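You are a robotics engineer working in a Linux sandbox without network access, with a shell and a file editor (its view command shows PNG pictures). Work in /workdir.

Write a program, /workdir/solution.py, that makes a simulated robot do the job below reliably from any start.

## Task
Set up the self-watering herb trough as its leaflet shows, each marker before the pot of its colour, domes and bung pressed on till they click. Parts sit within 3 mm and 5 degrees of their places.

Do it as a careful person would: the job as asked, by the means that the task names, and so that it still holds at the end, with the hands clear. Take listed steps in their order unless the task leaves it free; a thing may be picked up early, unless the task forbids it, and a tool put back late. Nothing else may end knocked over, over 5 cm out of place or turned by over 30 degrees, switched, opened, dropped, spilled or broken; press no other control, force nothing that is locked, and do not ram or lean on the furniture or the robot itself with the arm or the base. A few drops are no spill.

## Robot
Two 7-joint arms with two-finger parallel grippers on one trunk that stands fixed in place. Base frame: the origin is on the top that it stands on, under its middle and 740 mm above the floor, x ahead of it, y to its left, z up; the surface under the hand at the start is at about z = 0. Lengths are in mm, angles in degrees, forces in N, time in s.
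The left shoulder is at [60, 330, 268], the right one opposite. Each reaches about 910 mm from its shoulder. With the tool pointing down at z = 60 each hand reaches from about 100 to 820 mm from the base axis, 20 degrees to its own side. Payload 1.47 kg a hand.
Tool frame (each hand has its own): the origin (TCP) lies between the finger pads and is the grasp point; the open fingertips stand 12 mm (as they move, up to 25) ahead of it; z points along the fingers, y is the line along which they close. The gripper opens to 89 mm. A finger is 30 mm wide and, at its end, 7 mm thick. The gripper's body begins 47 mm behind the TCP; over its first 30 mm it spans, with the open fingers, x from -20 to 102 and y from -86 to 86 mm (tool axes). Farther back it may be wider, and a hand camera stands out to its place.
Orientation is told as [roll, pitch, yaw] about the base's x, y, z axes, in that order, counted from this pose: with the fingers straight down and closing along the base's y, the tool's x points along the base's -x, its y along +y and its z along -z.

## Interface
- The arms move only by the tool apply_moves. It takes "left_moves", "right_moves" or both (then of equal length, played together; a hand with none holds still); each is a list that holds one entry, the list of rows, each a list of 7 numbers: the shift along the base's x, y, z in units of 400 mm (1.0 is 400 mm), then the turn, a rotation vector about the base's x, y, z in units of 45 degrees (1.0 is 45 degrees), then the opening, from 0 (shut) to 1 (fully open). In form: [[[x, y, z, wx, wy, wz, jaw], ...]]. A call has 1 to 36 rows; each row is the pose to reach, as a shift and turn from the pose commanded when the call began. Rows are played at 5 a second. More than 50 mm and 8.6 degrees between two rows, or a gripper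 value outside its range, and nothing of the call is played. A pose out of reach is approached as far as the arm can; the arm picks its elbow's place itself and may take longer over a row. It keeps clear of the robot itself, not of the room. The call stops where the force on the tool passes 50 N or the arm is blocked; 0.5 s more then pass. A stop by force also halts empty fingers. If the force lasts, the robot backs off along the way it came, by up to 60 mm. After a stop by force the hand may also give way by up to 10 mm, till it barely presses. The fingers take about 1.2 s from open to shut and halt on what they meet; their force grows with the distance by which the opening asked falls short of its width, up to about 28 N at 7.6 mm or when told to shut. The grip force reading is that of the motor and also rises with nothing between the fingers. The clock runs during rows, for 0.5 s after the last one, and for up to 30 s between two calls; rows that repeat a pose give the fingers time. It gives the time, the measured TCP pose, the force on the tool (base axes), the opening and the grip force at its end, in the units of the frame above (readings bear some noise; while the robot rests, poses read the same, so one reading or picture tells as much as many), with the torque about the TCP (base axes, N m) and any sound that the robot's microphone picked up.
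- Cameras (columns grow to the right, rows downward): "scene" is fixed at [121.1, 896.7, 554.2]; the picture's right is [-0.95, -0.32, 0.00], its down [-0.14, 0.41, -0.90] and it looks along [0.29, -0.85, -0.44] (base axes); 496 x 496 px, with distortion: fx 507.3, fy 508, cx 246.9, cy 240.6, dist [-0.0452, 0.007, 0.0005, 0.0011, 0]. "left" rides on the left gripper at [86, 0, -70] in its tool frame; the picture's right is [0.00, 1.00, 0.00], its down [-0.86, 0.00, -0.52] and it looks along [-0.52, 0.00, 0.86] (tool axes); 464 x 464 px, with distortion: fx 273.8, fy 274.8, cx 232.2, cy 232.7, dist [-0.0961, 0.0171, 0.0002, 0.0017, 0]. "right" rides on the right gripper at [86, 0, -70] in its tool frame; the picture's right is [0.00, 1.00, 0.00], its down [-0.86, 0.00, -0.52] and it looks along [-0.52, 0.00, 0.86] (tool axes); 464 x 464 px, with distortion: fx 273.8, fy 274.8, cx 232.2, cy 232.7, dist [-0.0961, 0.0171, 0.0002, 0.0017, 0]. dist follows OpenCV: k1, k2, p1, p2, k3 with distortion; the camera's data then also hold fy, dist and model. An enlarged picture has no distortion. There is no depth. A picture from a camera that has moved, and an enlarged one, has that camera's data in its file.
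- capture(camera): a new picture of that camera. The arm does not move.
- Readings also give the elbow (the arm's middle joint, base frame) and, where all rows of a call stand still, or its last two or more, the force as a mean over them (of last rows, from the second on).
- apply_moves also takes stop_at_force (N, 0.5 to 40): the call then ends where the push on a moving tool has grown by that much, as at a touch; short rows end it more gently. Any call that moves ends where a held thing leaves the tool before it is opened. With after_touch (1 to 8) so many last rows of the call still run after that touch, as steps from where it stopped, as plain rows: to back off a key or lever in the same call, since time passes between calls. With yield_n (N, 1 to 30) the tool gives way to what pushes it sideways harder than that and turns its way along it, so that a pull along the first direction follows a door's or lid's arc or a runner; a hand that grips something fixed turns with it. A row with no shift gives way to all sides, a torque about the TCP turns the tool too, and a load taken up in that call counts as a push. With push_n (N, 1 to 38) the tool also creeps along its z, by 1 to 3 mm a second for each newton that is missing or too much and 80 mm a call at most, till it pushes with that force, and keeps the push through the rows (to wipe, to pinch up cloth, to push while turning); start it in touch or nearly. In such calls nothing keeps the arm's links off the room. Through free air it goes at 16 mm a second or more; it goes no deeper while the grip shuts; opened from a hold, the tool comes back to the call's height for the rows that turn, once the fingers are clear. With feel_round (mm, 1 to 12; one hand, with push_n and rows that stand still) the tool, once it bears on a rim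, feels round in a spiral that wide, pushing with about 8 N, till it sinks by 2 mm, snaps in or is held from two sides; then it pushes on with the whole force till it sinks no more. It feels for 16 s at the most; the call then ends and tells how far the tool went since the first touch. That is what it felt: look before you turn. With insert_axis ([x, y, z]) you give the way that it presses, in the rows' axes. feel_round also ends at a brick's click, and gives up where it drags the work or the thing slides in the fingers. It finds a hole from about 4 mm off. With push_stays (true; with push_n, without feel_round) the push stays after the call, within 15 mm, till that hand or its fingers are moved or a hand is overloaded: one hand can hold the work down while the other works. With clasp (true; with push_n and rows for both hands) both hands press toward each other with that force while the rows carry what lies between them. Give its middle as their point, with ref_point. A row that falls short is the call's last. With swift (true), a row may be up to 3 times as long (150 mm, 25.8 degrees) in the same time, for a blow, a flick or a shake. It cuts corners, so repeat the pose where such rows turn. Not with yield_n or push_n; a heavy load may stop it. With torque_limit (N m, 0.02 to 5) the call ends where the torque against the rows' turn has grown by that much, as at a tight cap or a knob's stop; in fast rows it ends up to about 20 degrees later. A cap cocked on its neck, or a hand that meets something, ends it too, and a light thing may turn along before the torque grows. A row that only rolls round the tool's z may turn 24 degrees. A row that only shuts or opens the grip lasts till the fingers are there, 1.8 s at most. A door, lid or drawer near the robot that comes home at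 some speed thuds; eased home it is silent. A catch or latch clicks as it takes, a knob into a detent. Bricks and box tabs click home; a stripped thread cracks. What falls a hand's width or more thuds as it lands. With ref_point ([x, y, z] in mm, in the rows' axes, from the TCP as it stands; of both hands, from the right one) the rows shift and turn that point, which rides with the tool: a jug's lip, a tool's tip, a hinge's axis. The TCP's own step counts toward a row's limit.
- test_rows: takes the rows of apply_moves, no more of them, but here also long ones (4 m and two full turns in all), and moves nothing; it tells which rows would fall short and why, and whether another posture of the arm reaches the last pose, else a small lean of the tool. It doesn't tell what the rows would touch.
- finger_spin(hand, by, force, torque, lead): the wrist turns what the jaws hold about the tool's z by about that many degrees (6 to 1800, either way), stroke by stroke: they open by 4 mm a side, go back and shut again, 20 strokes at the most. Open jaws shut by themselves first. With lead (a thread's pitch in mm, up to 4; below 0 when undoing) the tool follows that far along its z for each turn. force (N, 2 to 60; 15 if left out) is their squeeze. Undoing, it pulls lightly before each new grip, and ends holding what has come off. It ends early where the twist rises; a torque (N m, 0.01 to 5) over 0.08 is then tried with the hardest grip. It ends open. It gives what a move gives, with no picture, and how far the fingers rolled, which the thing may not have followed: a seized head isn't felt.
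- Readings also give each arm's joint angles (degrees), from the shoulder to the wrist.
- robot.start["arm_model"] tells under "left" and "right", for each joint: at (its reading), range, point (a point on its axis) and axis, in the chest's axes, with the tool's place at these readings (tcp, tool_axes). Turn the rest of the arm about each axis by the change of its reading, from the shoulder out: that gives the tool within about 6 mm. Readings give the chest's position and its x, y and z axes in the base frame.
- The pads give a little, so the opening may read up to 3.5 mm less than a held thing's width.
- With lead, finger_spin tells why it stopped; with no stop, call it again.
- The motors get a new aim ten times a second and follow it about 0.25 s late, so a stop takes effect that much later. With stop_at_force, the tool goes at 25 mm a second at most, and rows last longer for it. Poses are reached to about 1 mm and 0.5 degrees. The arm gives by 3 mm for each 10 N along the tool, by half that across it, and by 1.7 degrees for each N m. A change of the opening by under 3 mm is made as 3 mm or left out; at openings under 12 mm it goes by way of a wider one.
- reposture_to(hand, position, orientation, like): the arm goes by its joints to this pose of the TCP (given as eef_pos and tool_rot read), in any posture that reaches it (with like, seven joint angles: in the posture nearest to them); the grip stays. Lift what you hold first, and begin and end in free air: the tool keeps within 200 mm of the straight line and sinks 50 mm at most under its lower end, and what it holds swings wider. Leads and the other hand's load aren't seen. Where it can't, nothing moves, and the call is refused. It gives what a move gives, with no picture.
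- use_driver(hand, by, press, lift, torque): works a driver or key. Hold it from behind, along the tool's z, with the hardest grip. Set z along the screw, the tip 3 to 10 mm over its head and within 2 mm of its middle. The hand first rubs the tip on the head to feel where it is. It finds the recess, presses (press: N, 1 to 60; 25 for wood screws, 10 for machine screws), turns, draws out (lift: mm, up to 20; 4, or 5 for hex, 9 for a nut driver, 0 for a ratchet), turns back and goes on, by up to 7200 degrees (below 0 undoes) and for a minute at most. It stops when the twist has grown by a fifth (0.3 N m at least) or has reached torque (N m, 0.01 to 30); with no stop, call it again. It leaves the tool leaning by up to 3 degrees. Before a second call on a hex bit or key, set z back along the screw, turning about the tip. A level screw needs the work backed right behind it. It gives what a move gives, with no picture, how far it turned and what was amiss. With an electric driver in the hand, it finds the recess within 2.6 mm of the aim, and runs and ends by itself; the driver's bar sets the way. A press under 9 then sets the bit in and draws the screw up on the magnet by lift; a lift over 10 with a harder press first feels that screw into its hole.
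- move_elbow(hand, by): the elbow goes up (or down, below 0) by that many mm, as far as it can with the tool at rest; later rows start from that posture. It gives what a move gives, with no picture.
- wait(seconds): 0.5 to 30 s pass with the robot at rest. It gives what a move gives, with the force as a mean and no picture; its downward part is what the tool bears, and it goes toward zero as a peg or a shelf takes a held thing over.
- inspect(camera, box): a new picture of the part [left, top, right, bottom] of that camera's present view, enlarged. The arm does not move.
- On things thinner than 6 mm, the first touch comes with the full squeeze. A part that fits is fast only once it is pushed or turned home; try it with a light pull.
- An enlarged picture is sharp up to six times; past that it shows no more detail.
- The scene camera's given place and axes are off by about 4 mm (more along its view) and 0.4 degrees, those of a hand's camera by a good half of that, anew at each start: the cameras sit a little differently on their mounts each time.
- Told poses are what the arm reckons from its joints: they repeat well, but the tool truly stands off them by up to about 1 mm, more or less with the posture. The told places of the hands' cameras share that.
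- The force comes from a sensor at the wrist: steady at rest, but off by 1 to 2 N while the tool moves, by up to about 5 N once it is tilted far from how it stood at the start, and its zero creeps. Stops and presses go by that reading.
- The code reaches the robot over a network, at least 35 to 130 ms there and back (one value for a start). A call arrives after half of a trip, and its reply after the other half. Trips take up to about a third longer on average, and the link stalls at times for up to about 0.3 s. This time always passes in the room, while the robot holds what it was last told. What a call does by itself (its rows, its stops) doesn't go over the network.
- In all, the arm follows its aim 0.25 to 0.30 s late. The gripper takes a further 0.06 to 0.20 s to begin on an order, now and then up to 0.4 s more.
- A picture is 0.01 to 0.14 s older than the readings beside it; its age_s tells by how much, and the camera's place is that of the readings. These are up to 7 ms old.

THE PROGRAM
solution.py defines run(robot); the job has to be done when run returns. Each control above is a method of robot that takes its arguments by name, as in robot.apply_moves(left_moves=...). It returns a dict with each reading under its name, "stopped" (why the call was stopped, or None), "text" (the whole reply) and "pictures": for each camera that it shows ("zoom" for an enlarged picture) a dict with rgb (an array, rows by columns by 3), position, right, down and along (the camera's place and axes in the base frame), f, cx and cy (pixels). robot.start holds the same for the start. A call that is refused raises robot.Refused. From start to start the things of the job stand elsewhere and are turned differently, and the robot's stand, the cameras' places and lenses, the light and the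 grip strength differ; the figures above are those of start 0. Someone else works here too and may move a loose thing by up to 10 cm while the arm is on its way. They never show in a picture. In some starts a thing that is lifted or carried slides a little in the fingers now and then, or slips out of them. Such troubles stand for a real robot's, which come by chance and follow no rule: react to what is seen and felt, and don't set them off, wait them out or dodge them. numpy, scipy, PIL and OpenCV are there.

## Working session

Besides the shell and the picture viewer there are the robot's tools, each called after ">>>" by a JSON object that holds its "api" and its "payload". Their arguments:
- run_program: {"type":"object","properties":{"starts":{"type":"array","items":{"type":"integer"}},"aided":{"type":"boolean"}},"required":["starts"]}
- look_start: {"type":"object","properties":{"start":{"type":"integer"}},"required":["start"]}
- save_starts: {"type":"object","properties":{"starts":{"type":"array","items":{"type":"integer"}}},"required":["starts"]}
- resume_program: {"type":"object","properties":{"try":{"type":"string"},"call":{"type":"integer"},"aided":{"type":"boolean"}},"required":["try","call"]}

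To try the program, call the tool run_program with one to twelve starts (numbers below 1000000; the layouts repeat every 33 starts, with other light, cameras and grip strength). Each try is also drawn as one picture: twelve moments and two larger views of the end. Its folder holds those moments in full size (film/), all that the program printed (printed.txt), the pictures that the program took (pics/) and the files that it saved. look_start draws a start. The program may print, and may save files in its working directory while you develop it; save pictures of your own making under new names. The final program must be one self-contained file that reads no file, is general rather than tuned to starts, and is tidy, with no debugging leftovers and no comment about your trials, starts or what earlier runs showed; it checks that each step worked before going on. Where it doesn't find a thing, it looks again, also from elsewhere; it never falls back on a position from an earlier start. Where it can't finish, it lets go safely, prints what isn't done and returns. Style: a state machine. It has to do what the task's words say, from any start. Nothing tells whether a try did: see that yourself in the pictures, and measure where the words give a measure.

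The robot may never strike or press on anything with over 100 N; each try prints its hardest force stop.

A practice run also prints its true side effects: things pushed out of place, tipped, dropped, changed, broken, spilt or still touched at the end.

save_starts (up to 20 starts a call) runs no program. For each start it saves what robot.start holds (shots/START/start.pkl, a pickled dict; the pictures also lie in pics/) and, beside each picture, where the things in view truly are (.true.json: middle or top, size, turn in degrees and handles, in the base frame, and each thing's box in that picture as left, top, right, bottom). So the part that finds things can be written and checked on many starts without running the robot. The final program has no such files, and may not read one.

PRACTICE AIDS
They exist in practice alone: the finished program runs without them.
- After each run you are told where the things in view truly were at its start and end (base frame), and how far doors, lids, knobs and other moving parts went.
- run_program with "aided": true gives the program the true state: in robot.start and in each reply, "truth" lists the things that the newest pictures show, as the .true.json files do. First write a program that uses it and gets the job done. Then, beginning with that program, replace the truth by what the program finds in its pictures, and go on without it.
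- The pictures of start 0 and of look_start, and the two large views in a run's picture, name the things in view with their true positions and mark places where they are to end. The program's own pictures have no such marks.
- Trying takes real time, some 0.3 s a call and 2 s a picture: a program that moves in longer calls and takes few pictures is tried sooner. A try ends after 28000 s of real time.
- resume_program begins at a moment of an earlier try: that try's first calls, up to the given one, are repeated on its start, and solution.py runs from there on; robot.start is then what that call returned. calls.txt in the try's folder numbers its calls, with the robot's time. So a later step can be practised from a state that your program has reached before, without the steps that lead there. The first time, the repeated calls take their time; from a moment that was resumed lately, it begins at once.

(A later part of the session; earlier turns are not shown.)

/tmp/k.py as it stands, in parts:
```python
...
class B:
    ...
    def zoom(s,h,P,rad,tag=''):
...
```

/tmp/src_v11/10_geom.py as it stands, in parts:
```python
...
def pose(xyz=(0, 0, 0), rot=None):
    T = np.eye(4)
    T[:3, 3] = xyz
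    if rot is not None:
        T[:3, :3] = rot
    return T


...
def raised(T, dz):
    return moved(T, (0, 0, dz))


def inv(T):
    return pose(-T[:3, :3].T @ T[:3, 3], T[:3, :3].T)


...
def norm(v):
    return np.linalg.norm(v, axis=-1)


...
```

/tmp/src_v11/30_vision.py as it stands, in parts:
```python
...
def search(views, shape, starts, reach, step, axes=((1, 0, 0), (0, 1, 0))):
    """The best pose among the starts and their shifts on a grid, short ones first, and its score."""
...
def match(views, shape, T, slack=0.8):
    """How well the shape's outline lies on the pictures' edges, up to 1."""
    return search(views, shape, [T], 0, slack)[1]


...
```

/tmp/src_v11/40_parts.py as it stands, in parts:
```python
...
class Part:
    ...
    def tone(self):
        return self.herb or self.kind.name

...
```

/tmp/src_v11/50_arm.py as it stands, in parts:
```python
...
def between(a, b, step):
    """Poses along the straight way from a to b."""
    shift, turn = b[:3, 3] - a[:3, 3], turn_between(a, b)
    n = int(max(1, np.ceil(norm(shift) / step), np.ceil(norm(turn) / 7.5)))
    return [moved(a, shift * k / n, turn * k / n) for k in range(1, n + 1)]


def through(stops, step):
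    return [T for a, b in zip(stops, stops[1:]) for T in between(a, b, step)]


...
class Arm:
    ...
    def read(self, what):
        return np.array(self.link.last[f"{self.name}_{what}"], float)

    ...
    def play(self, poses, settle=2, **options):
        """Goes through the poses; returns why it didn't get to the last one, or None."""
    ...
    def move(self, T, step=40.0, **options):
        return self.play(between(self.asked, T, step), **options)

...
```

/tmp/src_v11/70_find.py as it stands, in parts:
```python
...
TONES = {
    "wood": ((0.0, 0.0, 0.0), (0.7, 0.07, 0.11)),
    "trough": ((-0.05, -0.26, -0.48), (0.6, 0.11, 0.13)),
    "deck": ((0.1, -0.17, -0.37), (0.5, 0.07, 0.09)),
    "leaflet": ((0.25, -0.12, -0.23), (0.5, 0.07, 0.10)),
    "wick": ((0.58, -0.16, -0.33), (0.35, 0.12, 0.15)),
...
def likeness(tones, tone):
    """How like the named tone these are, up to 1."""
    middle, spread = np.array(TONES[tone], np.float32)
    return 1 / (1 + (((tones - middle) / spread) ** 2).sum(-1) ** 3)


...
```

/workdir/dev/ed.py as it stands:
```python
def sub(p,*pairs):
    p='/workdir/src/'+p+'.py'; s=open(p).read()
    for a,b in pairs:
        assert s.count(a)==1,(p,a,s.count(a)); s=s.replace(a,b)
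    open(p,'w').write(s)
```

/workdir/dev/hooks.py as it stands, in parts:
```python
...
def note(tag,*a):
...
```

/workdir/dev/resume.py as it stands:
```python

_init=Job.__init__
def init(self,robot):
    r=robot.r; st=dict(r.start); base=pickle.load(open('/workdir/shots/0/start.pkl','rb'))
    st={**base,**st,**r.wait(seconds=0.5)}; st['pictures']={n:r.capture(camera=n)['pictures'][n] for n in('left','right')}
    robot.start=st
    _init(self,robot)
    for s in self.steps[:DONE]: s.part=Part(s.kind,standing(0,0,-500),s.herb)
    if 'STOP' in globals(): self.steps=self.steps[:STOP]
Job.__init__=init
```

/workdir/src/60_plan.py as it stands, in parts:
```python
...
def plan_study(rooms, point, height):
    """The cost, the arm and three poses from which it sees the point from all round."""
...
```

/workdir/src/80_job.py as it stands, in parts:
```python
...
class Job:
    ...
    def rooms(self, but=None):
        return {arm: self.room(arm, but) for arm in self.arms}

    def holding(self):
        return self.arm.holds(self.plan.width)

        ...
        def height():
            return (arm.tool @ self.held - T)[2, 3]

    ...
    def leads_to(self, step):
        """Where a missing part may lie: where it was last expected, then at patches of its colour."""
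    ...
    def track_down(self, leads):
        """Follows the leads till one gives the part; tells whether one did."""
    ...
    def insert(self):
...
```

```bash
cd /workdir; grep -n "first touch" runs/040_start144/log.txt | cut -c1-600; grep -c "" runs/040_start144/calls.txt; for r in runs/03[6-9]* runs/040*; do echo "$r $(grep -E '^== |>>>' $r/log.txt | awk '/^== /{k=$2" "$3; if($3 ~ /^t=/) k=$2; printf " [%s]",k; next}{printf " %s>%s",$2,$4}' | sed -e 's/\[[a-z ]*\] \[/[/g' -e 's/\[[a-z ]*\] \[/[/g' -e 's/\[[a-z ]*\] \[/[/g'  -e 's/\[[a-z ]*\] \[/[/g' -e 's/\[[a-z ]*\] \[/[/g' | cut -c1-330)"; done; cat dev/hooks.py
```

```text
106:     r 269.6 n1 {'push_n': 10, 'feel_round': 3, 'insert_axis': [0, 0, -1]} err [-1.8 -1.5 -5.9] [-0.   0.9  0.5] F [-0.8  0.4  1.7] op 31.7 27.6 the right tool went since the first touch: [-1.9, -1.9, -5.8] stopped in row 3 (right hand): it sank and bears again, or is held from two sides; the commanded pose is now the measured one
205:     r 492.3 n1 {'push_n': 10, 'feel_round': 3, 'insert_axis': [0, 0, -1]} err [-0.8  2.9 -0.8] [-0.4 -0.2 -0.7] F [ 0.6 -4.6  7.7] op 3.2 25.0 the right tool went since the first touch: [-0.3, 2.7, -0.7]
569
runs/036_start132  [deck] insert>put_back put_back>choose [dome]
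runs/036_start133  [basil pot] locate>survey [basil marker] verify>choose [dome]
runs/036_start134  [dome]
runs/036_start135  [deck] insert>put_back put_back>choose [dome]
runs/037_start101  [deck] done>finish
runs/037_start128  [deck] done>finish
runs/037_start132  [deck] done>finish
runs/037_start135  [deck] done>finish
runs/038_start136  [dome]
runs/038_start137  [basil pot] locate>survey [basil marker] verify>choose [basil marker] verify>choose [basil marker] verify>choose [dome] review>choose choose>survey survey>hunt [mint marker]
runs/038_start138  [deck] carry>check_grip check_grip>recover recover>survey survey>hunt choose>survey survey>hunt choose>survey survey>hunt choose>survey survey>hunt choose>survey survey>hunt choose>finish
runs/038_start139  [mint marker] verify>choose [dome]
runs/039_start138  [thyme pot] carry>check_grip check_grip>carry carry>check_grip check_grip>carry carry>check_grip check_grip>carry carry>check_grip check_grip>put_back put_back>choose [thyme pot] lift>check_grip check_grip>recover recover>choose [thyme pot] carry>check_grip check_grip>carry carry>check_grip check_grip>carry carry>check_grip che
runs/039_start140  [thyme marker] verify>choose [dome]
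runs/039_start141  [dome]
runs/039_start142  [mint marker] lift>check_grip check_grip>recover recover>choose [dome] carry>check_grip check_grip>recover recover>choose [dome]
runs/040_start143  [dome]
runs/040_start144  [thyme marker] insert>check_grip check_grip>carry carry>check_grip check_grip>recover recover>survey survey>hunt choose>survey survey>hunt choose>survey survey>hunt choose>survey survey>hunt choose>survey survey>hunt choose>finish
runs/040_start145  [dome]
runs/040_start146  [basil marker] verify>choose [dome]


# ======== dev hooks
import pickle, time, traceback
np.set_printoptions(precision=1,suppress=True,linewidth=220)
LOG=[]; MOVES=[]; OV=[]; TRUTH=[None]; JOB=[None]; TXT=[]; SUM=[]
def say(*a): TXT.append(' '.join(map(str,a)))
def _draw(v,items):
    im=np.ascontiguousarray(v.rgb[:,:,::-1]).copy()
    for sh,T,c in items:
        for u in v.trace(sh,T)[1]: cv2.circle(im,tuple(int(x) for x in u*8),5,c,-1,cv2.LINE_AA,3)
    return im
def _d(a,b): return f"{a[:3,3]-b[:3,3]} {turn_between(b,a)}"
KINDS_=[TROUGH,DECK,WICK,FLOAT,BUNG,POT,MARKER,DOME,LEAFLET]
NAMES={'stoneware trough':TROUGH,'trough deck':DECK,'wick stick':WICK,'level float':FLOAT,'filler bung':BUNG,'seedling dome':DOME,'herb trough leaflet':LEAFLET}
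def _kind(n): return NAMES.get(n) or (POT if n.endswith('seedling pot') else MARKER if n.endswith('marker') else None)
def _true(kind,T):
    kind=next(k for k in KINDS_ if k.name==kind.name)
    c=apply(T,(0,0,kind.size[3]/2)); tt=[t for t in TRUTH[0] or [] if _kind(t['name']) is kind]
    if not tt: return None,''
    t=min(tt,key=lambda t:norm(c-t['centre'])); return t,f" TRUE err {c-t['centre']} tilt {tilt_of(T):.1f}/{t['tilt']}"
SEEN=set(); LEAN={}
def note(tag,*a):
    if tag in('sight','held','slid','offered'):
        kind,views,T,guess,score,share=a; v=views[0]; t,e=_true(kind,T); j=JOB[0]
        if tag!='slid':
            im=_draw(v,[(kind.shape,T,(255,0,255))]); cv2.putText(im,f"{len(OV)} {tag} {kind.name} {score:.2f} {share:.2f}",(3,14),0,.5,(0,255,255),1)
            cv2.imwrite(f'ov_{len(OV):03d}.jpg',im); OV.append(0)
            LOG.append(dict(tag=tag,kind=kind.name,n=len(OV)-1,T=T,guess=guess,truth=t,tool=j.arm.tool,width=j.plan.width,views=[(v.picture,v.camera,[(next((k.name for k in KINDS_ if k.shape is s),None) or s.boxes,t) for s,t in v.screens])]))
        say(f"   {tag} {kind.name} #{len(OV)-1} at {T[:3,3]} d {_d(T,guess)} sc {score:.2f} sh {share:.2f}{e}")
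        if tag=='held' and norm(apply(T,kind.hold)-apply(guess,kind.hold))>2.5: SUM.append(f"slide{norm(apply(T,kind.hold)-apply(guess,kind.hold)):.0f}/{norm(turn_between(T,guess)):.0f}")
    elif tag=='survey': LOG.append(dict(tag=tag,hand=a[0].name,pic=a[1].picture,camera=a[1].camera,tool=a[0].tool,truth=TRUTH[0]))
    elif tag=='candidate': pass
    elif tag=='fit':
        if a[2]>0.35: say(f"     fit {a[0].name} {apply(a[1],a[0].middle)} tilt {tilt_of(a[1]):.0f} e {a[2]:.2f} hue {a[3]:.2f} low {a[4]:.1f}")
    elif tag=='study':
        lead,views,found=a; im=np.hstack([cv2.resize(_draw(v,[(p.kind.shape,p.pose,(255,0,255)) for p in found[:1]]),(464,464)) for v in views])
        cv2.imwrite(f'ov_{len(OV):03d}.jpg',im); OV.append(0)
        LOG.append(dict(tag=tag,kind=lead.kind.name,herb=lead.herb,n=len(OV)-1,lead=lead.pose,found=[p.pose for p in found],truth=TRUTH[0],wood=JOB[0].arm.wood,views=[(v.picture,v.camera,[(s.boxes,t) for s,t in v.screens]) for v in views]))
        say(f"   study {lead.kind.name} #{len(OV)-1} near {lead.middle} ->",*[f"{p.middle} {_true(p.kind,p.pose)[1]} tilt {tilt_of(p.pose):.0f}" for p in found[:1]]); SUM.append('study'+('+' if found else '-'))
    elif tag=='there':
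        say(f"   there {a[0].name} {a[1]:.2f}")
        if a[1]<0.42: SUM.append(f"there-{a[0].name}{a[1]:.2f}")
    elif tag=='off':
        off,tilt,kind,T=a; t,e=_true(kind,T); say(f"   off {kind.name} {off} tilt {tilt:.1f}{e}")
        if kind is MARKER and (tilt>2 or (t and t['tilt']>2)): SUM.append(f"lean{tilt:.0f}/{t and t['tilt']}")
    elif tag=='stock': say('   stock',a[1],*[f"{p.herb}{p.kind.name}({p.pose[0,3]:.0f},{p.pose[1,3]:.0f},{yaw_of(p.pose):.0f})" for p in a[0]]); a[1] or SUM.append('incomplete')
    else: say('  ',tag,*[_d(x,np.eye(4)) if getattr(x,'shape',0)==(4,4) else x for x in a])
_play=Arm.play
def play(self,poses,settle=2,**o):
    poses=list(poses); s=self.tool; r=_play(self,poses,settle,**o); l=self.link.last
    MOVES.append((self.name,s,poses[-1],self.tool,o,r,self.read('ft_force'),self.read('moment'),self.read('joint angles')))
    extra=[x for x in l['text'].split('\n') if not x.startswith(('left_','right_','chest','clock','head pan','truth')) and 'joints allow' not in x and x.strip()]
    if 'feel_round' in o: SUM.append('feel')
    if r and not o and not (r=='fell short' and len(MOVES)>1 and 'push_n' in MOVES[-2][4]): SUM.append('['+r[:60]+']')
    if VERBOSE or r or extra or o: say(f"     {self.name[0]} {l['clock']} n{len(poses)} {o or ''} err {_d(self.tool,poses[-1])} F {self.read('ft_force')} op {self.read('opening')} {self.read('gripper_force')}",*[x[:230] for x in extra])
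    return r
Arm.play=play
class Spy:
    def __init__(self,r): self.r=r
    def __getattr__(self,k):
        f=getattr(self.r,k)
        if k not in('capture','inspect','test_rows'): return f
        def g(**a):
            x=f(**a)
            if k=='test_rows': say('   test',x['text'][:300])
            else:
                TRUTH[0]=x.get('truth')
                for t in TRUTH[0] or []:
                    if t['name'].endswith('marker') and 66<t['centre'][2]<73 and LEAN.get(t['name'])!=t['tilt']: LEAN[t['name']]=t['tilt']; say('   MARKER',t['name'],t['centre'],t['tilt'],x.get('clock'))
                    key=(t['name'],*np.round(np.array(t['centre'])/20))
                    if t.get('tilt',0)>35 and key not in SEEN: SEEN.add(key); say('   LYING',t['name'],t['centre'],t['tilt']); t['centre'][2]<140 and SUM.append(f"LYING({t['name'][-6:]},{[int(x) for x in t['centre']]},{t['tilt']})")
            return x
        return g
NORMAL={'begin':'survey','survey':'choose','choose':'locate review','locate':'take','take':'lift','lift':'carry','carry':'aim','aim':'insert','insert':'release','release':'verify','verify':'done press','press':'done','done':'choose','review':'finish','finish':'None','offer':'receive','receive':'choose','hunt':'choose'}
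def run(robot):
    job=JOB[0]=Job(Spy(robot)); state=job.begin; t0=time.time()
    try:
        while state:
            name=state.__name__; state=state(); nxt=state.__name__ if state else 'None'
            if nxt=='locate':
                G=job.plan.grasp; say(f"== {job.step} t={job.link.last['clock']} {job.arm.name} cost {job.plan.cost:.2f} w {job.plan.width} lean {job.plan.lean:.0f} polar {job.arm.polar(job.part.pose@G).round()} {'RAISE' if job.plan.hands_over else 'ASIDE' if job.plan.rescue else job.arm.polar(job.target()@G).round()} sp {job.plan.spread} G {G[:3,3]} slant {180-tilt_of(job.part.pose@G):.0f} q {job.arm.read('joint angles').round()}")
                SUM.append('|'+(job.step.herb[:1]+job.step.kind.name[:2])+(f"(c{job.plan.cost:.0f})" if job.plan.cost>4 else ''))
            elif nxt not in NORMAL.get(name,''): say(f'  >>> {name} -> {nxt} t={job.link.last["clock"]}'); SUM.append(f'{name}>{nxt}')
    except Exception: say(traceback.format_exc()); print(traceback.format_exc()[-900:])
    pickle.dump(LOG,open('log.pkl','wb')); pickle.dump(MOVES,open('moves.pkl','wb')); open('log.txt','w').write('\n'.join(TXT)+'\n')
    print(' '.join(SUM),'leans',list(LEAN.values()),'real',round(time.time()-t0))
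```

```bash
cd /workdir; cat > /tmp/t12.py <<'E'
import glob,re,numpy as np
rows=[]
for r in sorted(glob.glob('runs/02[5-9]*')+glob.glob('runs/03*')+glob.glob('runs/04*')):
    try: L=open(r+'/log.txt').read().split('\n')
    except: continue
    yaw=None;cur=None;ins=[]
    for l in L+['== end']:
        m=re.search(r'trough\((-?\d+),(-?\d+),(-?\d+)\)',l)
        if m: yaw=np.radians(int(m[3]))
        if l.startswith('=='):
            if cur and 'marker' in cur and ins: rows.append((r[5:],cur,ins,lean))
            cur=l;ins=[];lean=None
        m=re.match(r'\s+in \[(.*)\]',l)
        if m:
            v=np.array(m[1].split(),float); ins.append((round(v[0]*np.cos(yaw)+v[1]*np.sin(yaw),1),round(-v[0]*np.sin(yaw)+v[1]*np.cos(yaw),1),v[2]))
        m=re.search(r'off marker .* tilt ([\d.]+)/(\d+)',l)
        if m and lean is None: lean=(m[1],m[2])
for r,c,i,lean in rows:
    m=re.search(r'== (\w+) marker t=\S+ (\w+) cost (\S+) w (\S+) lean (\S+) polar \[.*?\] \[(.*?)\]',c)
    if len(i)>1 or (lean and int(lean[1])>1): print(r,m and m.groups(),[tuple(map(float,x)) for x in i],lean)
good=np.array([i[0] for r,c,i,lean in rows if len(i)==1 and lean and int(lean[1])<=1])
print(len(rows),len(good),good.mean(0),good.std(0))
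E
python /tmp/t12.py
```

```text
025_start126 ('basil', 'right', '1.57', '2.8', '-0', '324.  57.  36.') [(-0.3, 0.6, 1.5)] ('5.7', '6')
025_start126 ('basil', 'right', '2.38', '2.8', '-0', '324.  57.  36.') [(-1.0, 0.5, 1.1)] ('5.7', '6')
025_start126 ('basil', 'right', '2.34', '2.8', '-0', '324.  57.  36.') [(-0.5, 0.2, 1.1)] ('5.6', '6')
025_start127 ('mint', 'right', '1.96', '2.8', '-6', '405.  56.  31.') [(-1.0, 0.1, 0.9)] ('2.8', '3')
025_start127 ('mint', 'left', '12.67', '46', '-0', '394. -55.  52.') [(-0.0, 0.1, -0.7)] ('6.0', '6')
033_start32 ('basil', 'right', '14.18', '46', '15', '354.  47. 130.') [(-0.4, 1.2, -1.3)] ('2.4', '2')
034_start1 ('mint', 'right', '1.63', '2.8', '0', '435.  75.  15.') [(-0.4, -0.1, 0.1)] ('4.5', '6')
035_start10 ('thyme', 'right', '12.90', '46', '-12', '280.  34. -29.') [(-0.9, 0.8, -0.1)] ('1.7', '2')
035_start3 ('mint', 'right', '1.66', '2.8', '0', '499.  61.  28.') [(-0.8, 0.3, 0.9)] ('2.9', '6')
035_start8 ('mint', 'left', '1.73', '2.8', '0', '324. -40. -51.') [(-0.0, 0.4, 16.3), (-1.8, 1.4, 15.7), (0.2, 0.4, 15.4), (-2.1, 1.4, 14.9), (-0.2, 0.4, 14.8), (-3.0, 1.0, 14.3), (0.2, 0.7, 14.2), (-2.5, 1.4, 14.0), (-0.2, 0.9, -3.7)] None
036_start133 ('basil', 'right', '2.37', '2.8', '-12', '507.  77.  12.') [(-0.7, 0.6, 0.5)] ('1.7', '6')
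036_start133 ('basil', 'left', '2.74', '2.8', '10', '202. -55. -36.') [(1.0, -0.3, 10.1), (-3.8, -0.3, -1.9)] ('1.6', '1')
038_start137 ('basil', 'right', '2.33', '2.8', '15', '394.  78.  11.') [(-0.5, 0.2, 1.7)] ('3.8', '4')
038_start137 ('basil', 'left', '12.52', '46', '0', '293. -74.  73.') [(0.7, 0.3, -0.2)] ('5.8', '6')
038_start137 ('basil', 'left', '2.18', '2.8', '0', '293. -74. -17.') [(0.7, 0.2, 0.9)] ('0.9', '6')
038_start137 ('basil', 'left', '2.43', '2.8', '0', '293. -74. -18.') [(0.9, -0.1, 10.1), (-4.1, 1.3, -1.7)] ('0.6', '0')
038_start137 ('mint', 'right', '2.63', '2.8', '20', '320.  76.  13.') [(-0.1, 0.3, -0.0)] ('1.8', '2')
038_start139 ('mint', 'right', '2.27', '2.8', '15', '382.  81.  18.') [(-0.2, 0.8, 0.6)] ('2.2', '6')
039_start138 ('basil', 'right', '1.53', '2.8', '0', '262.  57. -45.') [(-0.8, -0.3, 1.1)] ('2.0', '2')
039_start138 ('thyme', 'right', '1.90', '2.8', '10', '189.  93. -80.') [(-0.3, -1.0, 0.8)] ('5.6', '6')
039_start138 ('thyme', 'left', '14.57', '46', '-12', '468. -92.  14.') [(-0.3, 0.6, 0.3)] ('5.8', '6')
039_start140 ('thyme', 'right', '1.71', '2.8', '0', '447.  57.  31.') [(-0.9, 0.5, 0.9)] ('2.9', '2')
039_start141 ('mint', 'right', '1.67', '2.8', '0', '488.  70.  -2.') [(-1.2, 0.2, 0.8)] ('2.6', '3')
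040_start143 ('basil', 'right', '2.84', '2.8', '15', '532.  68.  21.') [(-0.5, -0.0, 0.7)] ('2.4', '2')
040_start144 ('thyme', 'right', '1.63', '2.8', '0', '470.  65.  52.') [(-0.2, 1.4, 10.0), (-2.5, 2.1, 9.2)] None
040_start146 ('basil', 'right', '1.52', '2.8', '0', '276.  56.  45.') [(-0.4, 0.7, 1.1)] ('5.7', '6')
100 73 [-0.33013699  0.44246575  1.19178082] [0.50522881 0.32726254 1.47692326]
```

```bash
cd /workdir; cat dev/rs.sh dev/at.sh dev/build.sh; awk '$0 ~ /46[0-9]\.|47[0-9]\.|49[0-9]\./' runs/040_start144/calls.txt | cut -c1-200 | head -20; for r in 036_start133 038_start137; do grep -B3 -A6 "feel_round" runs/$r/log.txt | cut -c1-330 | tail -12; done
```

```text
#!/bin/bash
# usage: rs.sh DONE STOP [extra code]
cd /workdir; (echo "SURVEYS=5; DONE=$1; STOP=$2"; cat dev/resume.py; echo "$3") > /tmp/x3.py; dev/build.sh 1 0 /tmp/x3.py
#!/bin/bash
# usage: at.sh run regex -> call number at which that step began
t=$(grep "^==" /workdir/runs/$1/log.txt | grep -m1 "$2" | sed -E 's/.* t=([0-9.]+).*/\1/'); awk -v t=$t '$2<=t+0.01{n=$1} END{print n}' /workdir/runs/$1/calls.txt
#!/bin/bash
# usage: build.sh AIDED VERBOSE [extra.py]
cd /workdir; cat src/[0-9]*.py > solution.py
echo -e "\nAIDED=$1; VERBOSE=$2; TAILPAD=0" >> solution.py; cat dev/hooks.py $3 >> solution.py; python -m py_compile solution.py
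271 460.8 s apply_moves
272 460.9 s inspect
273 462.8 s apply_moves
274 464.6 s apply_moves
275 466.1 s apply_moves
276 467.5 s apply_moves
277 467.6 s inspect
278 470.6 s apply_moves
279 470.8 s inspect
280 471.1 s inspect
281 472.6 s apply_moves
282 472.7 s inspect
283 475.0 s apply_moves
284 492.3 s apply_moves
285 493.7 s apply_moves
286 494.9 s apply_moves
287 496.3 s apply_moves
288 497.5 s apply_moves
289 499.2 s apply_moves
   sight deck #76 at [212.3  66.1  39.7] d [ 0.6 -0.7 -0.3] [0.  0.4 0.3] sc 0.84 sh 0.87 TRUE err [ 0.4  0.1 -0.3] tilt 0.4/0
     l 505.6 n11 {'stop_at_force': 11} err [-0.2 -1.2 15. ] [ 0.2  0.  -0.1] F [-0.1  0.1  0.5] op 2.9 24.8 stopped in row 8 (left hand): the force on the tool changed by as much as was asked; the commanded pose now lies on the row's line, as far along as the tool got
   in [-0.3 -1.  10.1]
     l 512.0 n1 {'push_n': 10, 'feel_round': 3, 'insert_axis': [0, 0, -1]} err [  0.1   4.4 -12. ] [ 0.3  0.1 -0.2] F [-0.1 -0.4  0.5] op 2.9 24.5 the left tool went since the first touch: [-0.3, 4.6, -12.1] stopped in row 3 (left hand): it sank and bears again, or is held from two sides; the commanded pose is now the measured o
   in [-0.2  3.8 -1.9]
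   MARKER basil marker [174.0, 169.0, 72.0] 1 None
   sight deck #77 at [211.8  66.3  40.4] d [-0.3  0.2  0.4] [-0.2  0.5 -0.2] sc 0.63 sh 0.85 TRUE err [-0.2  0.4  0.4] tilt 0.6/0
   sight marker #78 at [173.1 168.2  49.2] d [ 0.3 -0.5  0.9] [-0.1  0.8  0.1] sc 0.86 sh 0.85 TRUE err [-0.3 -0.6  1.2] tilt 1.3/1
   off marker [ 0.1 -0.8  0.1] tilt 1.0 TRUE err [-0.4 -0.1  0.4] tilt 1.6/1
   test every row is in reach
   sight deck #89 at [176.9 -54.   38.4] d [-0.1 -0.3 -1.6] [ 0.2 -0.   0. ] sc 0.84 sh 0.86 TRUE err [ 0.9 -0.  -1.6] tilt 0.2/0
     l 591.8 n11 {'stop_at_force': 11} err [-0.1 -1.1 15.1] [ 0.1  0.  -0. ] F [ 0.3 -0.4  0.9] op 2.9 24.5 stopped in row 8 (left hand): the force on the tool changed by as much as was asked; the commanded pose now lies on the row's line, as far along as the tool got
   in [-0.1 -0.9 10.1]
     l 598.4 n1 {'push_n': 10, 'feel_round': 3, 'insert_axis': [0, 0, -1]} err [  2.    4.6 -11.8] [ 0.4  0.5 -0.1] F [ 0.2 -0.3  1.8] op 2.9 25.0 the left tool went since the first touch: [1.5, 5.1, -12.0] stopped in row 3 (left hand): it sank and bears again, or is held from two sides; the commanded pose is now the measured on
   in [ 1.4  4.1 -1.7]
   MARKER basil marker [140.0, 49.0, 72.0] 0 None
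   sight deck #90 at [177.9 -53.6  39.1] d [ 1.   0.3 -0.9] [ 0.1 -0.1 -0.6] sc 0.67 sh 0.82 TRUE err [-0.1  0.4 -0.9] tilt 0.2/0
   sight marker #91 at [140.3  49.   48.4] d [-0.5 -0.5  1.1] [-0.2  0.7  0.6] sc 0.91 sh 0.96 TRUE err [0.5 0.  0.4] tilt 0.6/0
   off marker [-0.2  0.2  0.1] tilt 0.5 TRUE err [ 1.   0.6 -0.7] tilt 0.6/0
   test every row is in reach
```

```bash
cd /workdir; cp solution.py /tmp/solution_dev.py; cat > solution.py <<'E'
import numpy as np
def show(r,tag):
    print(tag,r['right_eef_pos'],r['right_tool_rot'],r['right_ft_force'],r['right_moment'],r['right_opening'],r['stopped'])
def truth(robot):
    x=robot.capture(camera='right'); robot.inspect(camera='scene',box=[150,200,300,350])
    for t in x['truth']:
        if 'thyme marker' in t['name'] or 'deck' in t['name']: print('   ',t)
def run(robot):
    r=robot.start; show(r,'start'); truth(robot)
    j=0.0
    r=robot.apply_moves(right_moves=[[[0,0,-k*2.5/400,0,0,0,j] for k in range(1,7)]],stop_at_force=11); show(r,'again'); truth(robot)
    r=robot.apply_moves(right_moves=[[[0,0,8/400,0,0,0,j]]*3]); show(r,'up'); truth(robot)
E
cat dev/resume.py | head -40
```

```text
_init=Job.__init__
def init(self,robot):
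    r=robot.r; st=dict(r.start); base=pickle.load(open('/workdir/shots/0/start.pkl','rb'))
    st={**base,**st,**r.wait(seconds=0.5)}; st['pictures']={n:r.capture(camera=n)['pictures'][n] for n in('left','right')}
    robot.start=st
    _init(self,robot)
    for s in self.steps[:DONE]: s.part=Part(s.kind,standing(0,0,-500),s.herb)
    if 'STOP' in globals(): self.steps=self.steps[:STOP]
Job.__init__=init
```

>>> {"api": "resume_program", "payload": {"try": "040_start144", "call": 283, "aided": true}}

```text
start 144: the program ran to its end; ended at 478 s after 8 calls; force stops 0; side effects: ht thyme label is still touched; picture: runs/041_start144/film.png
truly, at the start (base frame, mm): stoneware trough middle [265.0, 163.0, 27.0], turned -63.0 degrees; trough deck middle [480.0, 175.0, 10.0], turned -90.0 degrees; wick stick middle [346.0, 524.0, 39.0], turned -86.0 degrees; basil seedling pot middle [182.0, 566.0, 38.0], turned -92.0 degrees; basil marker middle [253.0, -267.0, 29.0], turned -94.0 degrees; wick stick middle [350.0, 474.0, 39.0], turned -86.0 degrees; mint seedling pot middle [451.0, 548.0, 38.0], turned -18.0 degrees; mint marker middle [263.0, -107.0, 29.0], turned -94.0 degrees; wick stick middle [354.0, 425.0, 39.0], turned -86.0 degrees; thyme seedling pot middle [445.0, 422.0, 38.0], turned 58.0 degrees; thyme marker middle [258.0, -187.0, 29.0], turned -94.0 degrees; level float middle [357.0, 375.0, 48.0], turned -86.0 degrees; seedling dome middle [358.0, -91.0, 32.0], turned -101.0 degrees; seedling dome middle [164.0, -148.0, 32.0], turned 27.0 degrees; seedling dome middle [454.0, -65.0, 32.0], turned -99.0 degrees; filler bung middle [155.0, -42.0, 11.0], turned 115.0 degrees
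truly, at the end (base frame, mm): stoneware trough middle [265.0, 163.0, 27.0], turned -63.0 degrees; trough deck middle [266.0, 164.0, 50.0], turned -63.0 degrees; wick stick middle [303.0, 122.0, 42.0], turned -164.0 degrees; basil seedling pot middle [231.0, 261.0, 86.0], turned -170.0 degrees; basil marker middle [183.0, 236.0, 72.0], turned 117.0 degrees; wick stick middle [231.0, 260.0, 42.0], turned -119.0 degrees; mint seedling pot middle [268.0, 191.0, 86.0], turned -82.0 degrees; mint marker middle [220.0, 166.0, 72.0], turned -63.0 degrees; wick stick middle [268.0, 191.0, 42.0], turned -179.0 degrees; thyme seedling pot middle [305.0, 121.0, 86.0], turned -5.0 degrees; thyme marker middle [256.0, 96.0, 80.0], turned -63.0 degrees; level float middle [344.0, 71.0, 51.0], turned -147.0 degrees; seedling dome middle [358.0, -91.0, 32.0], turned -101.0 degrees; seedling dome middle [164.0, -148.0, 32.0], turned 27.0 degrees; seedling dome middle [454.0, -65.0, 32.0], turned -99.0 degrees; filler bung middle [301.0, 51.0, 51.0], turned 67.0 degrees
start [257.1, 97.4, 115.7] [0.3, 0.5, -63.0] [0.6, 0.1, 0.4] [-0.01, -0.07, 0.01] 3.2 stopped in row 8 (right hand): the force on the tool changed by as much as was asked; the commanded pose now lies on the row's line, as far along as the tool got
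    {'name': 'trough deck', 'centre': [266.0, 164.0, 50.0], 'size': [290.0, 104.0, 20.0], 'yaw': -63.0, 'tilt': 0, 'foot_top_z': [40.0, 60.0]}
    {'name': 'thyme marker', 'centre': [256.0, 97.0, 72.0], 'size': [46.0, 3.0, 48.0], 'yaw': -63.0, 'tilt': 2, 'foot_top_z': [48.0, 97.0]}
again [256.9, 97.8, 115.7] [0.2, 0.5, -62.9] [-0.1, -0.3, 0.5] [-0.02, -0.02, 0.0] 2.9 stopped in row 4 (right hand): the force on the tool changed by as much as was asked; the commanded pose now lies on the row's line, as far along as the tool got
    {'name': 'trough deck', 'centre': [266.0, 164.0, 50.0], 'size': [290.0, 104.0, 20.0], 'yaw': -63.0, 'tilt': 0, 'foot_top_z': [40.0, 60.0]}
    {'name': 'thyme marker', 'centre': [256.0, 97.0, 72.0], 'size': [46.0, 3.0, 48.0], 'yaw': -63.0, 'tilt': 2, 'foot_top_z': [48.0, 97.0]}
up [256.2, 96.3, 123.6] [0.2, 0.5, -62.9] [-0.4, 0.0, -0.4] [0.01, -0.04, -0.01] 2.9 None
    {'name': 'trough deck', 'centre': [266.0, 164.0, 50.0], 'size': [290.0, 104.0, 20.0], 'yaw': -63.0, 'tilt': 0, 'foot_top_z': [40.0, 60.0]}
    {'name': 'thyme marker', 'centre': [256.0, 96.0, 80.0], 'size': [46.0, 3.0, 48.0], 'yaw': -63.0, 'tilt': 1, 'foot_top_z': [55.0, 105.0]}
```

```bash
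cd /workdir; cp /tmp/solution_dev.py solution.py; ls runs/040_start144/pics | sed -n 100,135p | tr '\n' ' '; cat dev/ovs.py; python dev/ovs.py 040_start144 73 74 75 77 78 79
```

```text
152_zoom.png 155_zoom.json 155_zoom.png 156_zoom.json 156_zoom.png 158_zoom.json 158_zoom.png 162_zoom.json 162_zoom.png 168_zoom.json 168_zoom.png 170_zoom.json 170_zoom.png 176_zoom.json 176_zoom.png 178_zoom.json 178_zoom.png 179_zoom.json 179_zoom.png 181_zoom.json 181_zoom.png 187_zoom.json 187_zoom.png 201_zoom.json 201_zoom.png 203_zoom.json 203_zoom.png 208_zoom.json 208_zoom.png 210_zoom.json 210_zoom.png 211_zoom.json 211_zoom.png 214_zoom.json 214_zoom.png 218_zoom.json # usage: ovs.py run n n run2 n ... -> /tmp/a.png ; tiles keep their aspect, packed in rows
import sys,cv2,numpy as np
H=340; W=2040; rows=[[]]
for a in sys.argv[1:]:
    if not a.isdigit(): r=a; continue
    im=cv2.imread(f'/workdir/runs/{r}/ov_{int(a):03d}.jpg'); im=cv2.resize(im,(H*im.shape[1]//im.shape[0],H))
    if sum(i.shape[1] for i in rows[-1])+im.shape[1]>W: rows.append([])
    rows[-1].append(im)
w=max(sum(i.shape[1] for i in r) for r in rows)
cv2.imwrite('/tmp/a.png',np.vstack([np.pad(np.hstack(r),((0,0),(0,w-sum(i.shape[1] for i in r)),(0,0))) for r in rows]))
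```

View /tmp/a.png

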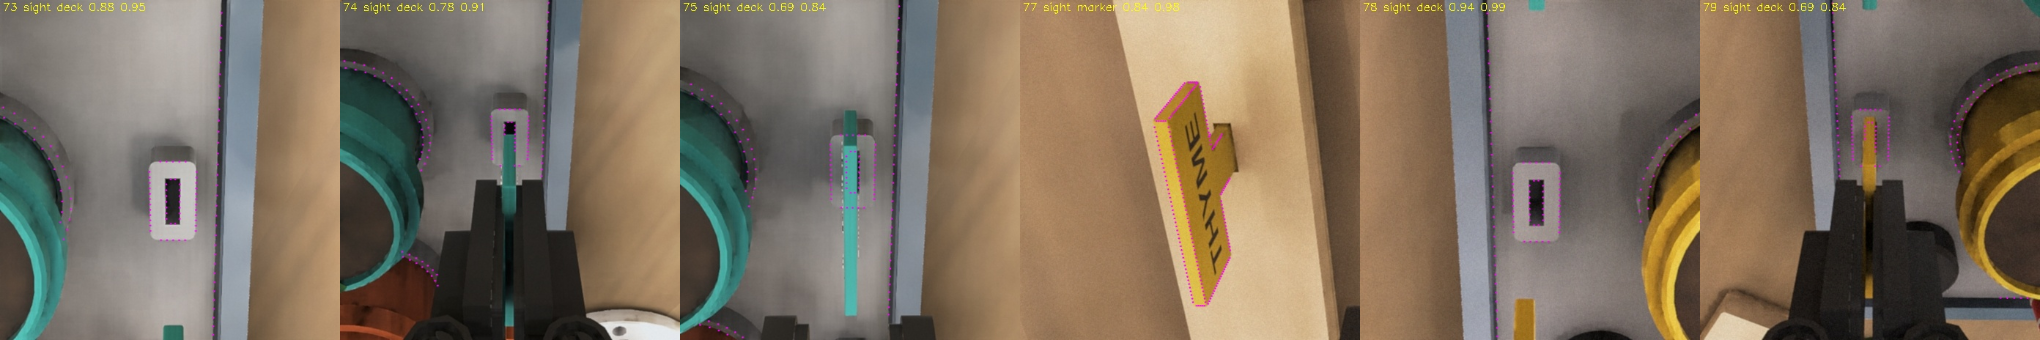

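```bash
cd /workdir; ls runs/040_start144/pics | grep png | awk -F_ '$1>235 && $1<285' | tr '\n' ' '; python - <<'E'
import cv2,numpy as np,glob
fs=[f for f in sorted(glob.glob('runs/040_start144/pics/*zoom.png')) if 235<int(f.split('/')[-1][:3])<285]
ims=[cv2.putText(cv2.resize(cv2.imread(f),(330,330)),f.split('/')[-1][:3],(5,20),0,.7,(0,255,255),2) for f in fs]
while len(ims)%6: ims.append(ims[0]*0)
cv2.imwrite('/tmp/a.png',np.vstack([np.hstack(ims[i:i+6]) for i in range(0,len(ims),6)]))
E
```

```text
239_zoom.png 242_zoom.png 244_zoom.png 249_zoom.png 251_zoom.png 252_zoom.png 255_zoom.png 259_zoom.png 265_zoom.png 267_zoom.png 272_zoom.png 274_zoom.png 275_zoom.png 277_zoom.png 282_zoom.png 
```

View /tmp/a.png

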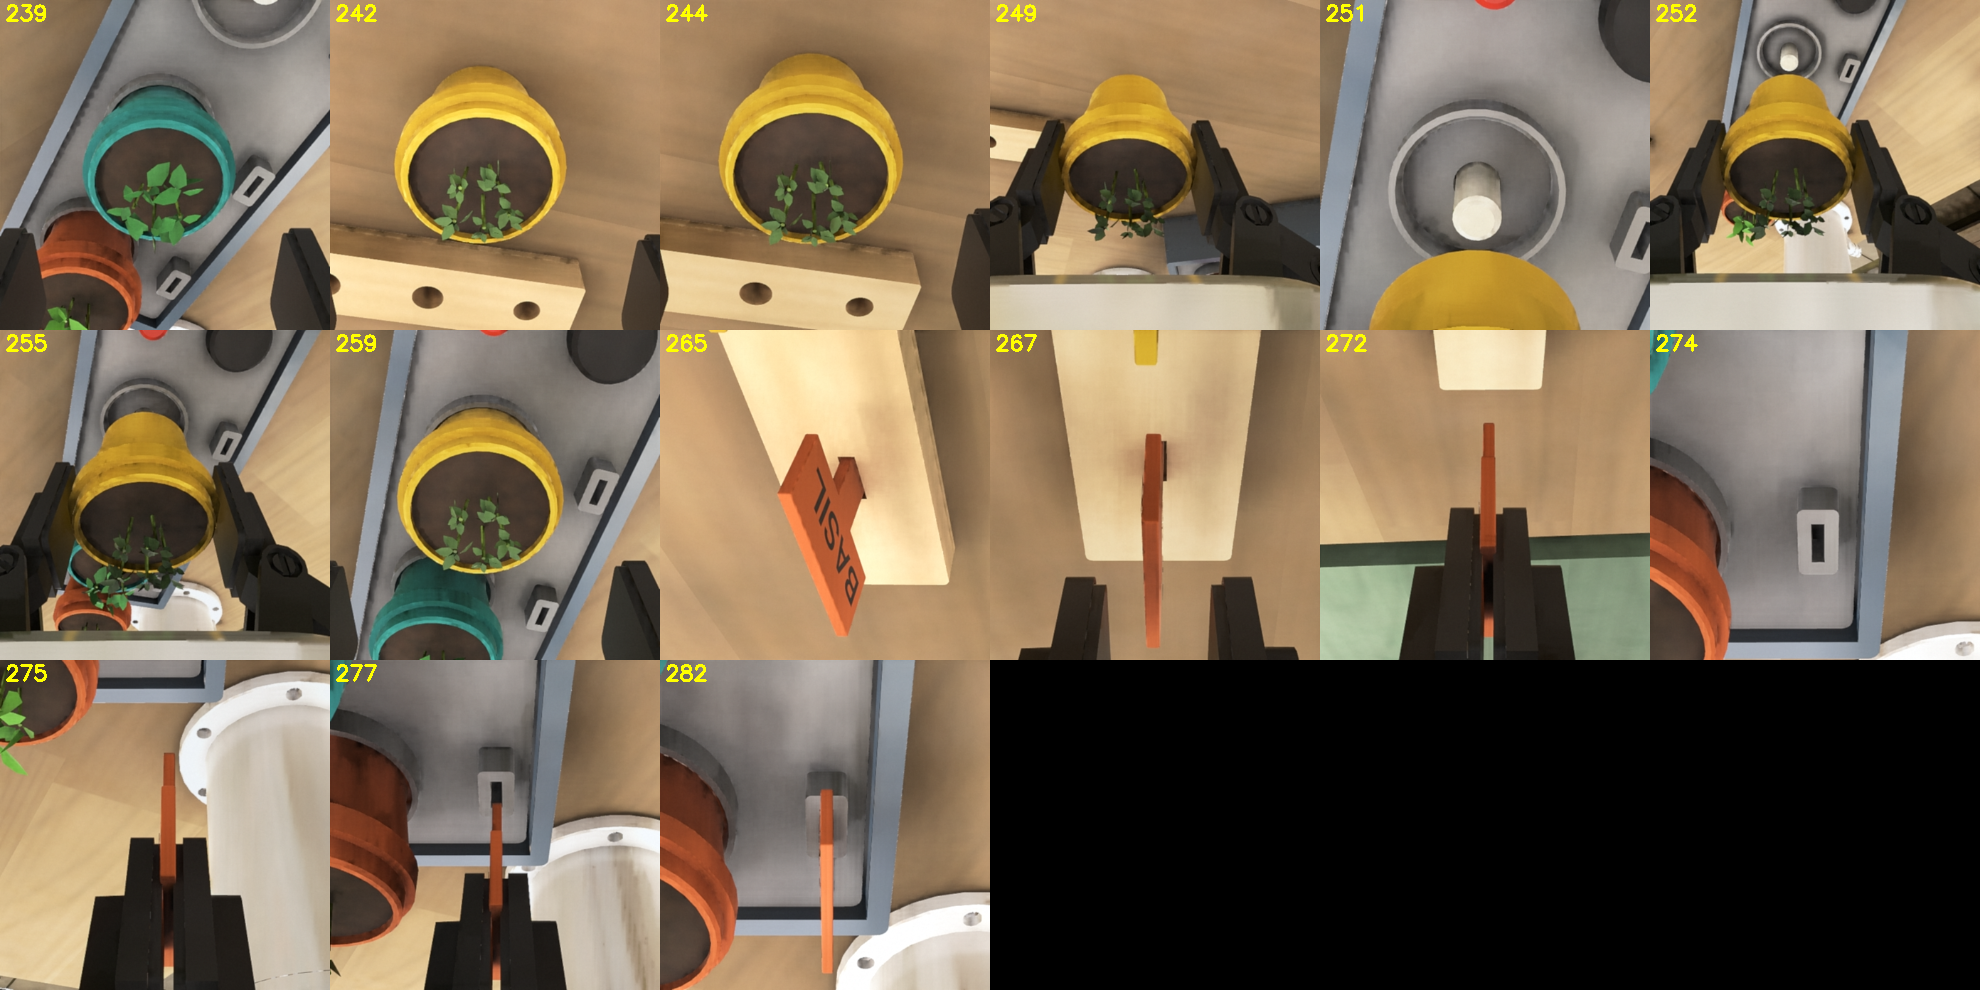

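```bash
cd /workdir; cp -r src /tmp/src_v12; grep -h -o "slide[0-9]*/[0-9]*" runs/*/printed.txt | sort | uniq -c | sort -rn | head -20 | tr '\n' ' '; cat > /tmp/e.py <<'E'
import sys; sys.path.insert(0,"/workdir/dev")
from ed import sub
sub('70_find',('''    "thyme": ((-0.05, -0.01, 0.72), (0.62, 0.19, 0.47)),
''','''    "thyme": ((-0.05, -0.01, 0.72), (0.62, 0.19, 0.47)),
    "bright basil": ((0.25, 0.25, 0.35), (0.3, 0.14, 0.2)),
    "bright mint": ((0.05, -1.0, -0.75), (0.5, 0.3, 0.22)),
    "bright thyme": ((0.37, -0.14, 0.28), (0.3, 0.11, 0.2)),
'''))
sub('75_fit',('''    return cv2.blur(likeness(tones, part.tone) * lighter, (7, 7))
''','''    alike = np.max([likeness(tones, tone) for tone in TONES if tone.endswith(part.tone)], 0)
    return cv2.blur(alike * lighter, (7, 7))
'''))
sub('80_job',('''        way = [S @ inv(self.held) for S in (*(entry or [raised(T, travel + 6)]), raised(T, -5))]
        arm.play(between(arm.asked, way[0], 5) + through(way, 2.5), stop_at_force=11)
        note("in", (arm.tool @ self.held - T)[:3, 3])
        if self.holding() and height() > proud:
            arm.play([arm.asked], push_n=10, feel_round=3, insert_axis=[0, 0, -1])
            if 2 < height() < travel - 3:
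                arm.move(raised(arm.asked, -height() - 4), 2.5, stop_at_force=11)
            note("in", (arm.tool @ self.held - T)[:3, 3])
''','''        def stuck():
            if self.holding() and height() > proud and self.plan.edge_on and self.in_slot():
                self.held = inv(arm.tool) @ T
            return self.holding() and height() > proud

        way = [S @ inv(self.held) for S in (*(entry or [raised(T, travel + 6)]), raised(T, -5))]
        arm.play(between(arm.asked, way[0], 5) + through(way, 2.5), stop_at_force=11)
        note("in", (arm.tool @ self.held - T)[:3, 3])
        if stuck():
            touch = height()
            arm.play([arm.asked], push_n=10, feel_round=3, insert_axis=[0, 0, -1])
            if 2 < height() < touch - 2:
                arm.move(raised(arm.asked, -height() - 4), 2.5, stop_at_force=11)
            note("in", (arm.tool @ self.held - T)[:3, 3])
            stuck()
'''),
('''    def let_go(self):''','''    def in_slot(self):
        """Feels whether a marker, which may have slid unseen, is held from both sides."""
        arm, T = self.arm, self.arm.asked
        held = all(arm.move(T @ pose((0, side, 0)), 1, stop_at_force=4) for side in (3, -3))
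        arm.move(T)
        return held

    def let_go(self):'''),
('''        if not self.track_down(itertools.islice(self.leads_to(step), 4)):
            step.tries += 2
''','''        if not any(self.leads_to(step)):
            self.searched = []
        if not self.track_down(itertools.islice(self.leads_to(step), 4)):
            step.tries += 2
'''),
('''        cost, arm, poses = plan_study(self.rooms(), point, height)
''','''        cost, arm, poses = plan_study(self.rooms(), point, height + 15 * (self.step.tries // 4))
'''))
E
python /tmp/e.py; cat > solution.py <<'E'
import numpy as np
def show(r,tag):
    print(tag,r['clock'],r['right_eef_pos'],r['right_ft_force'],r['right_moment'],r['right_opening'],(r['stopped'] or '')[:70])
def truth(robot):
    x=robot.capture(camera='right')
    for t in x['truth']:
        if 'thyme marker' in t['name']: print('   ',t)
def run(robot):
    r=robot.start; show(r,'start'); truth(robot)
    y=np.array([.89,.454,0]); p0=np.array(r['right_eef_pos'])
    for rep in range(2):
      for s in (3,-3,0):
        d=p0+s*y-r['right_eef_pos']; n=max(1,int(np.ceil(np.linalg.norm(d))))
        rows=[[*(d*k/n/400),0,0,0,0] for k in list(range(1,n+1))+[n,n]]
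        r=robot.apply_moves(right_moves=[rows],**({'stop_at_force':4} if s else {})); show(r,s); truth(robot)
      if rep==0:
        r=robot.apply_moves(right_moves=[[[0,0,14/400,0,0,0,0]]*3]); show(r,'up'); p0=np.array(r['right_eef_pos'])
E
```

```text
      5 slide7/1       5 slide4/1       3 slide5/0       3 slide3/0       2 slide8/1       2 slide6/1       2 slide5/2       2 slide3/3       2 slide3/1       1 slide6/0       1 slide5/1       1 slide4/0 
```

>>> {"api": "resume_program", "payload": {"try": "040_start144", "call": 283, "aided": true}}

```text
start 144: the program ran to its end; ended at 487 s after 14 calls; force stops 0; side effects: ht thyme label is still touched; picture: runs/042_start144/film.png
truly, at the start (base frame, mm): stoneware trough middle [265.0, 163.0, 27.0], turned -63.0 degrees; trough deck middle [480.0, 175.0, 10.0], turned -90.0 degrees; wick stick middle [346.0, 524.0, 39.0], turned -86.0 degrees; basil seedling pot middle [182.0, 566.0, 38.0], turned -92.0 degrees; basil marker middle [253.0, -267.0, 29.0], turned -94.0 degrees; wick stick middle [350.0, 474.0, 39.0], turned -86.0 degrees; mint seedling pot middle [451.0, 548.0, 38.0], turned -18.0 degrees; mint marker middle [263.0, -107.0, 29.0], turned -94.0 degrees; wick stick middle [354.0, 425.0, 39.0], turned -86.0 degrees; thyme seedling pot middle [445.0, 422.0, 38.0], turned 58.0 degrees; thyme marker middle [258.0, -187.0, 29.0], turned -94.0 degrees; level float middle [357.0, 375.0, 48.0], turned -86.0 degrees; seedling dome middle [358.0, -91.0, 32.0], turned -101.0 degrees; seedling dome middle [164.0, -148.0, 32.0], turned 27.0 degrees; seedling dome middle [454.0, -65.0, 32.0], turned -99.0 degrees; filler bung middle [155.0, -42.0, 11.0], turned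 115.0 degrees
truly, at the end (base frame, mm): stoneware trough middle [265.0, 163.0, 27.0], turned -63.0 degrees; trough deck middle [266.0, 164.0, 50.0], turned -63.0 degrees; basil seedling pot middle [231.0, 261.0, 86.0], turned -170.0 degrees; basil marker middle [184.0, 236.0, 72.0], turned 117.0 degrees; mint seedling pot middle [268.0, 191.0, 86.0], turned -82.0 degrees; mint marker middle [220.0, 166.0, 72.0], turned -63.0 degrees; thyme seedling pot middle [305.0, 121.0, 86.0], turned -5.0 degrees; thyme marker middle [256.0, 97.0, 86.0], turned -63.0 degrees; level float middle [344.0, 71.0, 51.0], turned -147.0 degrees; seedling dome middle [358.0, -91.0, 32.0], turned -101.0 degrees; seedling dome middle [164.0, -148.0, 32.0], turned 27.0 degrees; seedling dome middle [454.0, -65.0, 32.0], turned -99.0 degrees; filler bung middle [301.0, 51.0, 51.0], turned 67.0 degrees; label block middle [259.0, -187.0, 9.0], turned -93.0 degrees; wick block middle [352.0, 449.0, 11.0], turned -86.0 degrees; herb trough leaflet middle [646.0, 175.0, 133.0], turned -90.0 degrees
start 475.0 [257.1, 97.4, 115.7] [0.6, 0.1, 0.4] [-0.01, -0.07, 0.01] 3.2 stopped in row 8 (right hand): the force on the tool changed by as muc
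    {'name': 'thyme marker', 'centre': [256.0, 97.0, 72.0], 'size': [46.0, 3.0, 48.0], 'yaw': -63.0, 'tilt': 2, 'foot_top_z': [48.0, 97.0]}
3 476.8 [257.7, 98.0, 115.8] [-1.9, -0.7, 0.2] [-0.04, 0.05, 0.01] 3.2 
    {'name': 'thyme marker', 'centre': [257.0, 98.0, 72.0], 'size': [46.0, 3.0, 48.0], 'yaw': -63.0, 'tilt': 3, 'foot_top_z': [48.0, 97.0]}
-3 478.7 [255.8, 96.3, 116.1] [0.9, 0.8, 0.1] [0.03, -0.07, 0.01] 2.9 
    {'name': 'thyme marker', 'centre': [255.0, 96.0, 72.0], 'size': [46.0, 3.0, 48.0], 'yaw': -63.0, 'tilt': 1, 'foot_top_z': [48.0, 97.0]}
0 480.3 [256.0, 97.3, 115.9] [-0.1, -0.8, 2.8] [-0.07, -0.03, 0.0] 2.9 
    {'name': 'thyme marker', 'centre': [256.0, 97.0, 72.0], 'size': [46.0, 3.0, 48.0], 'yaw': -63.0, 'tilt': 1, 'foot_top_z': [48.0, 97.0]}
up 481.6 [256.6, 97.6, 129.3] [-0.2, -0.1, -0.2] [0.01, -0.01, -0.01] 2.9 
3 483.2 [259.3, 98.4, 128.9] [-0.2, -0.1, -0.1] [0.01, -0.01, -0.01] 2.9 
    {'name': 'thyme marker', 'centre': [259.0, 98.0, 85.0], 'size': [46.0, 3.0, 48.0], 'yaw': -63.0, 'tilt': 1, 'foot_top_z': [61.0, 110.0]}
-3 485.6 [254.2, 96.9, 130.0] [-0.2, 0.0, -0.1] [0.0, -0.01, 0.0] 2.9 
    {'name': 'thyme marker', 'centre': [254.0, 97.0, 86.0], 'size': [46.0, 3.0, 48.0], 'yaw': -63.0, 'tilt': 1, 'foot_top_z': [62.0, 111.0]}
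0 487.3 [256.5, 97.4, 129.2] [-0.1, -0.1, 0.0] [0.01, -0.01, -0.01] 2.9 
    {'name': 'thyme marker', 'centre': [256.0, 97.0, 86.0], 'size': [46.0, 3.0, 48.0], 'yaw': -63.0, 'tilt': 1, 'foot_top_z': [61.0, 110.0]}
```

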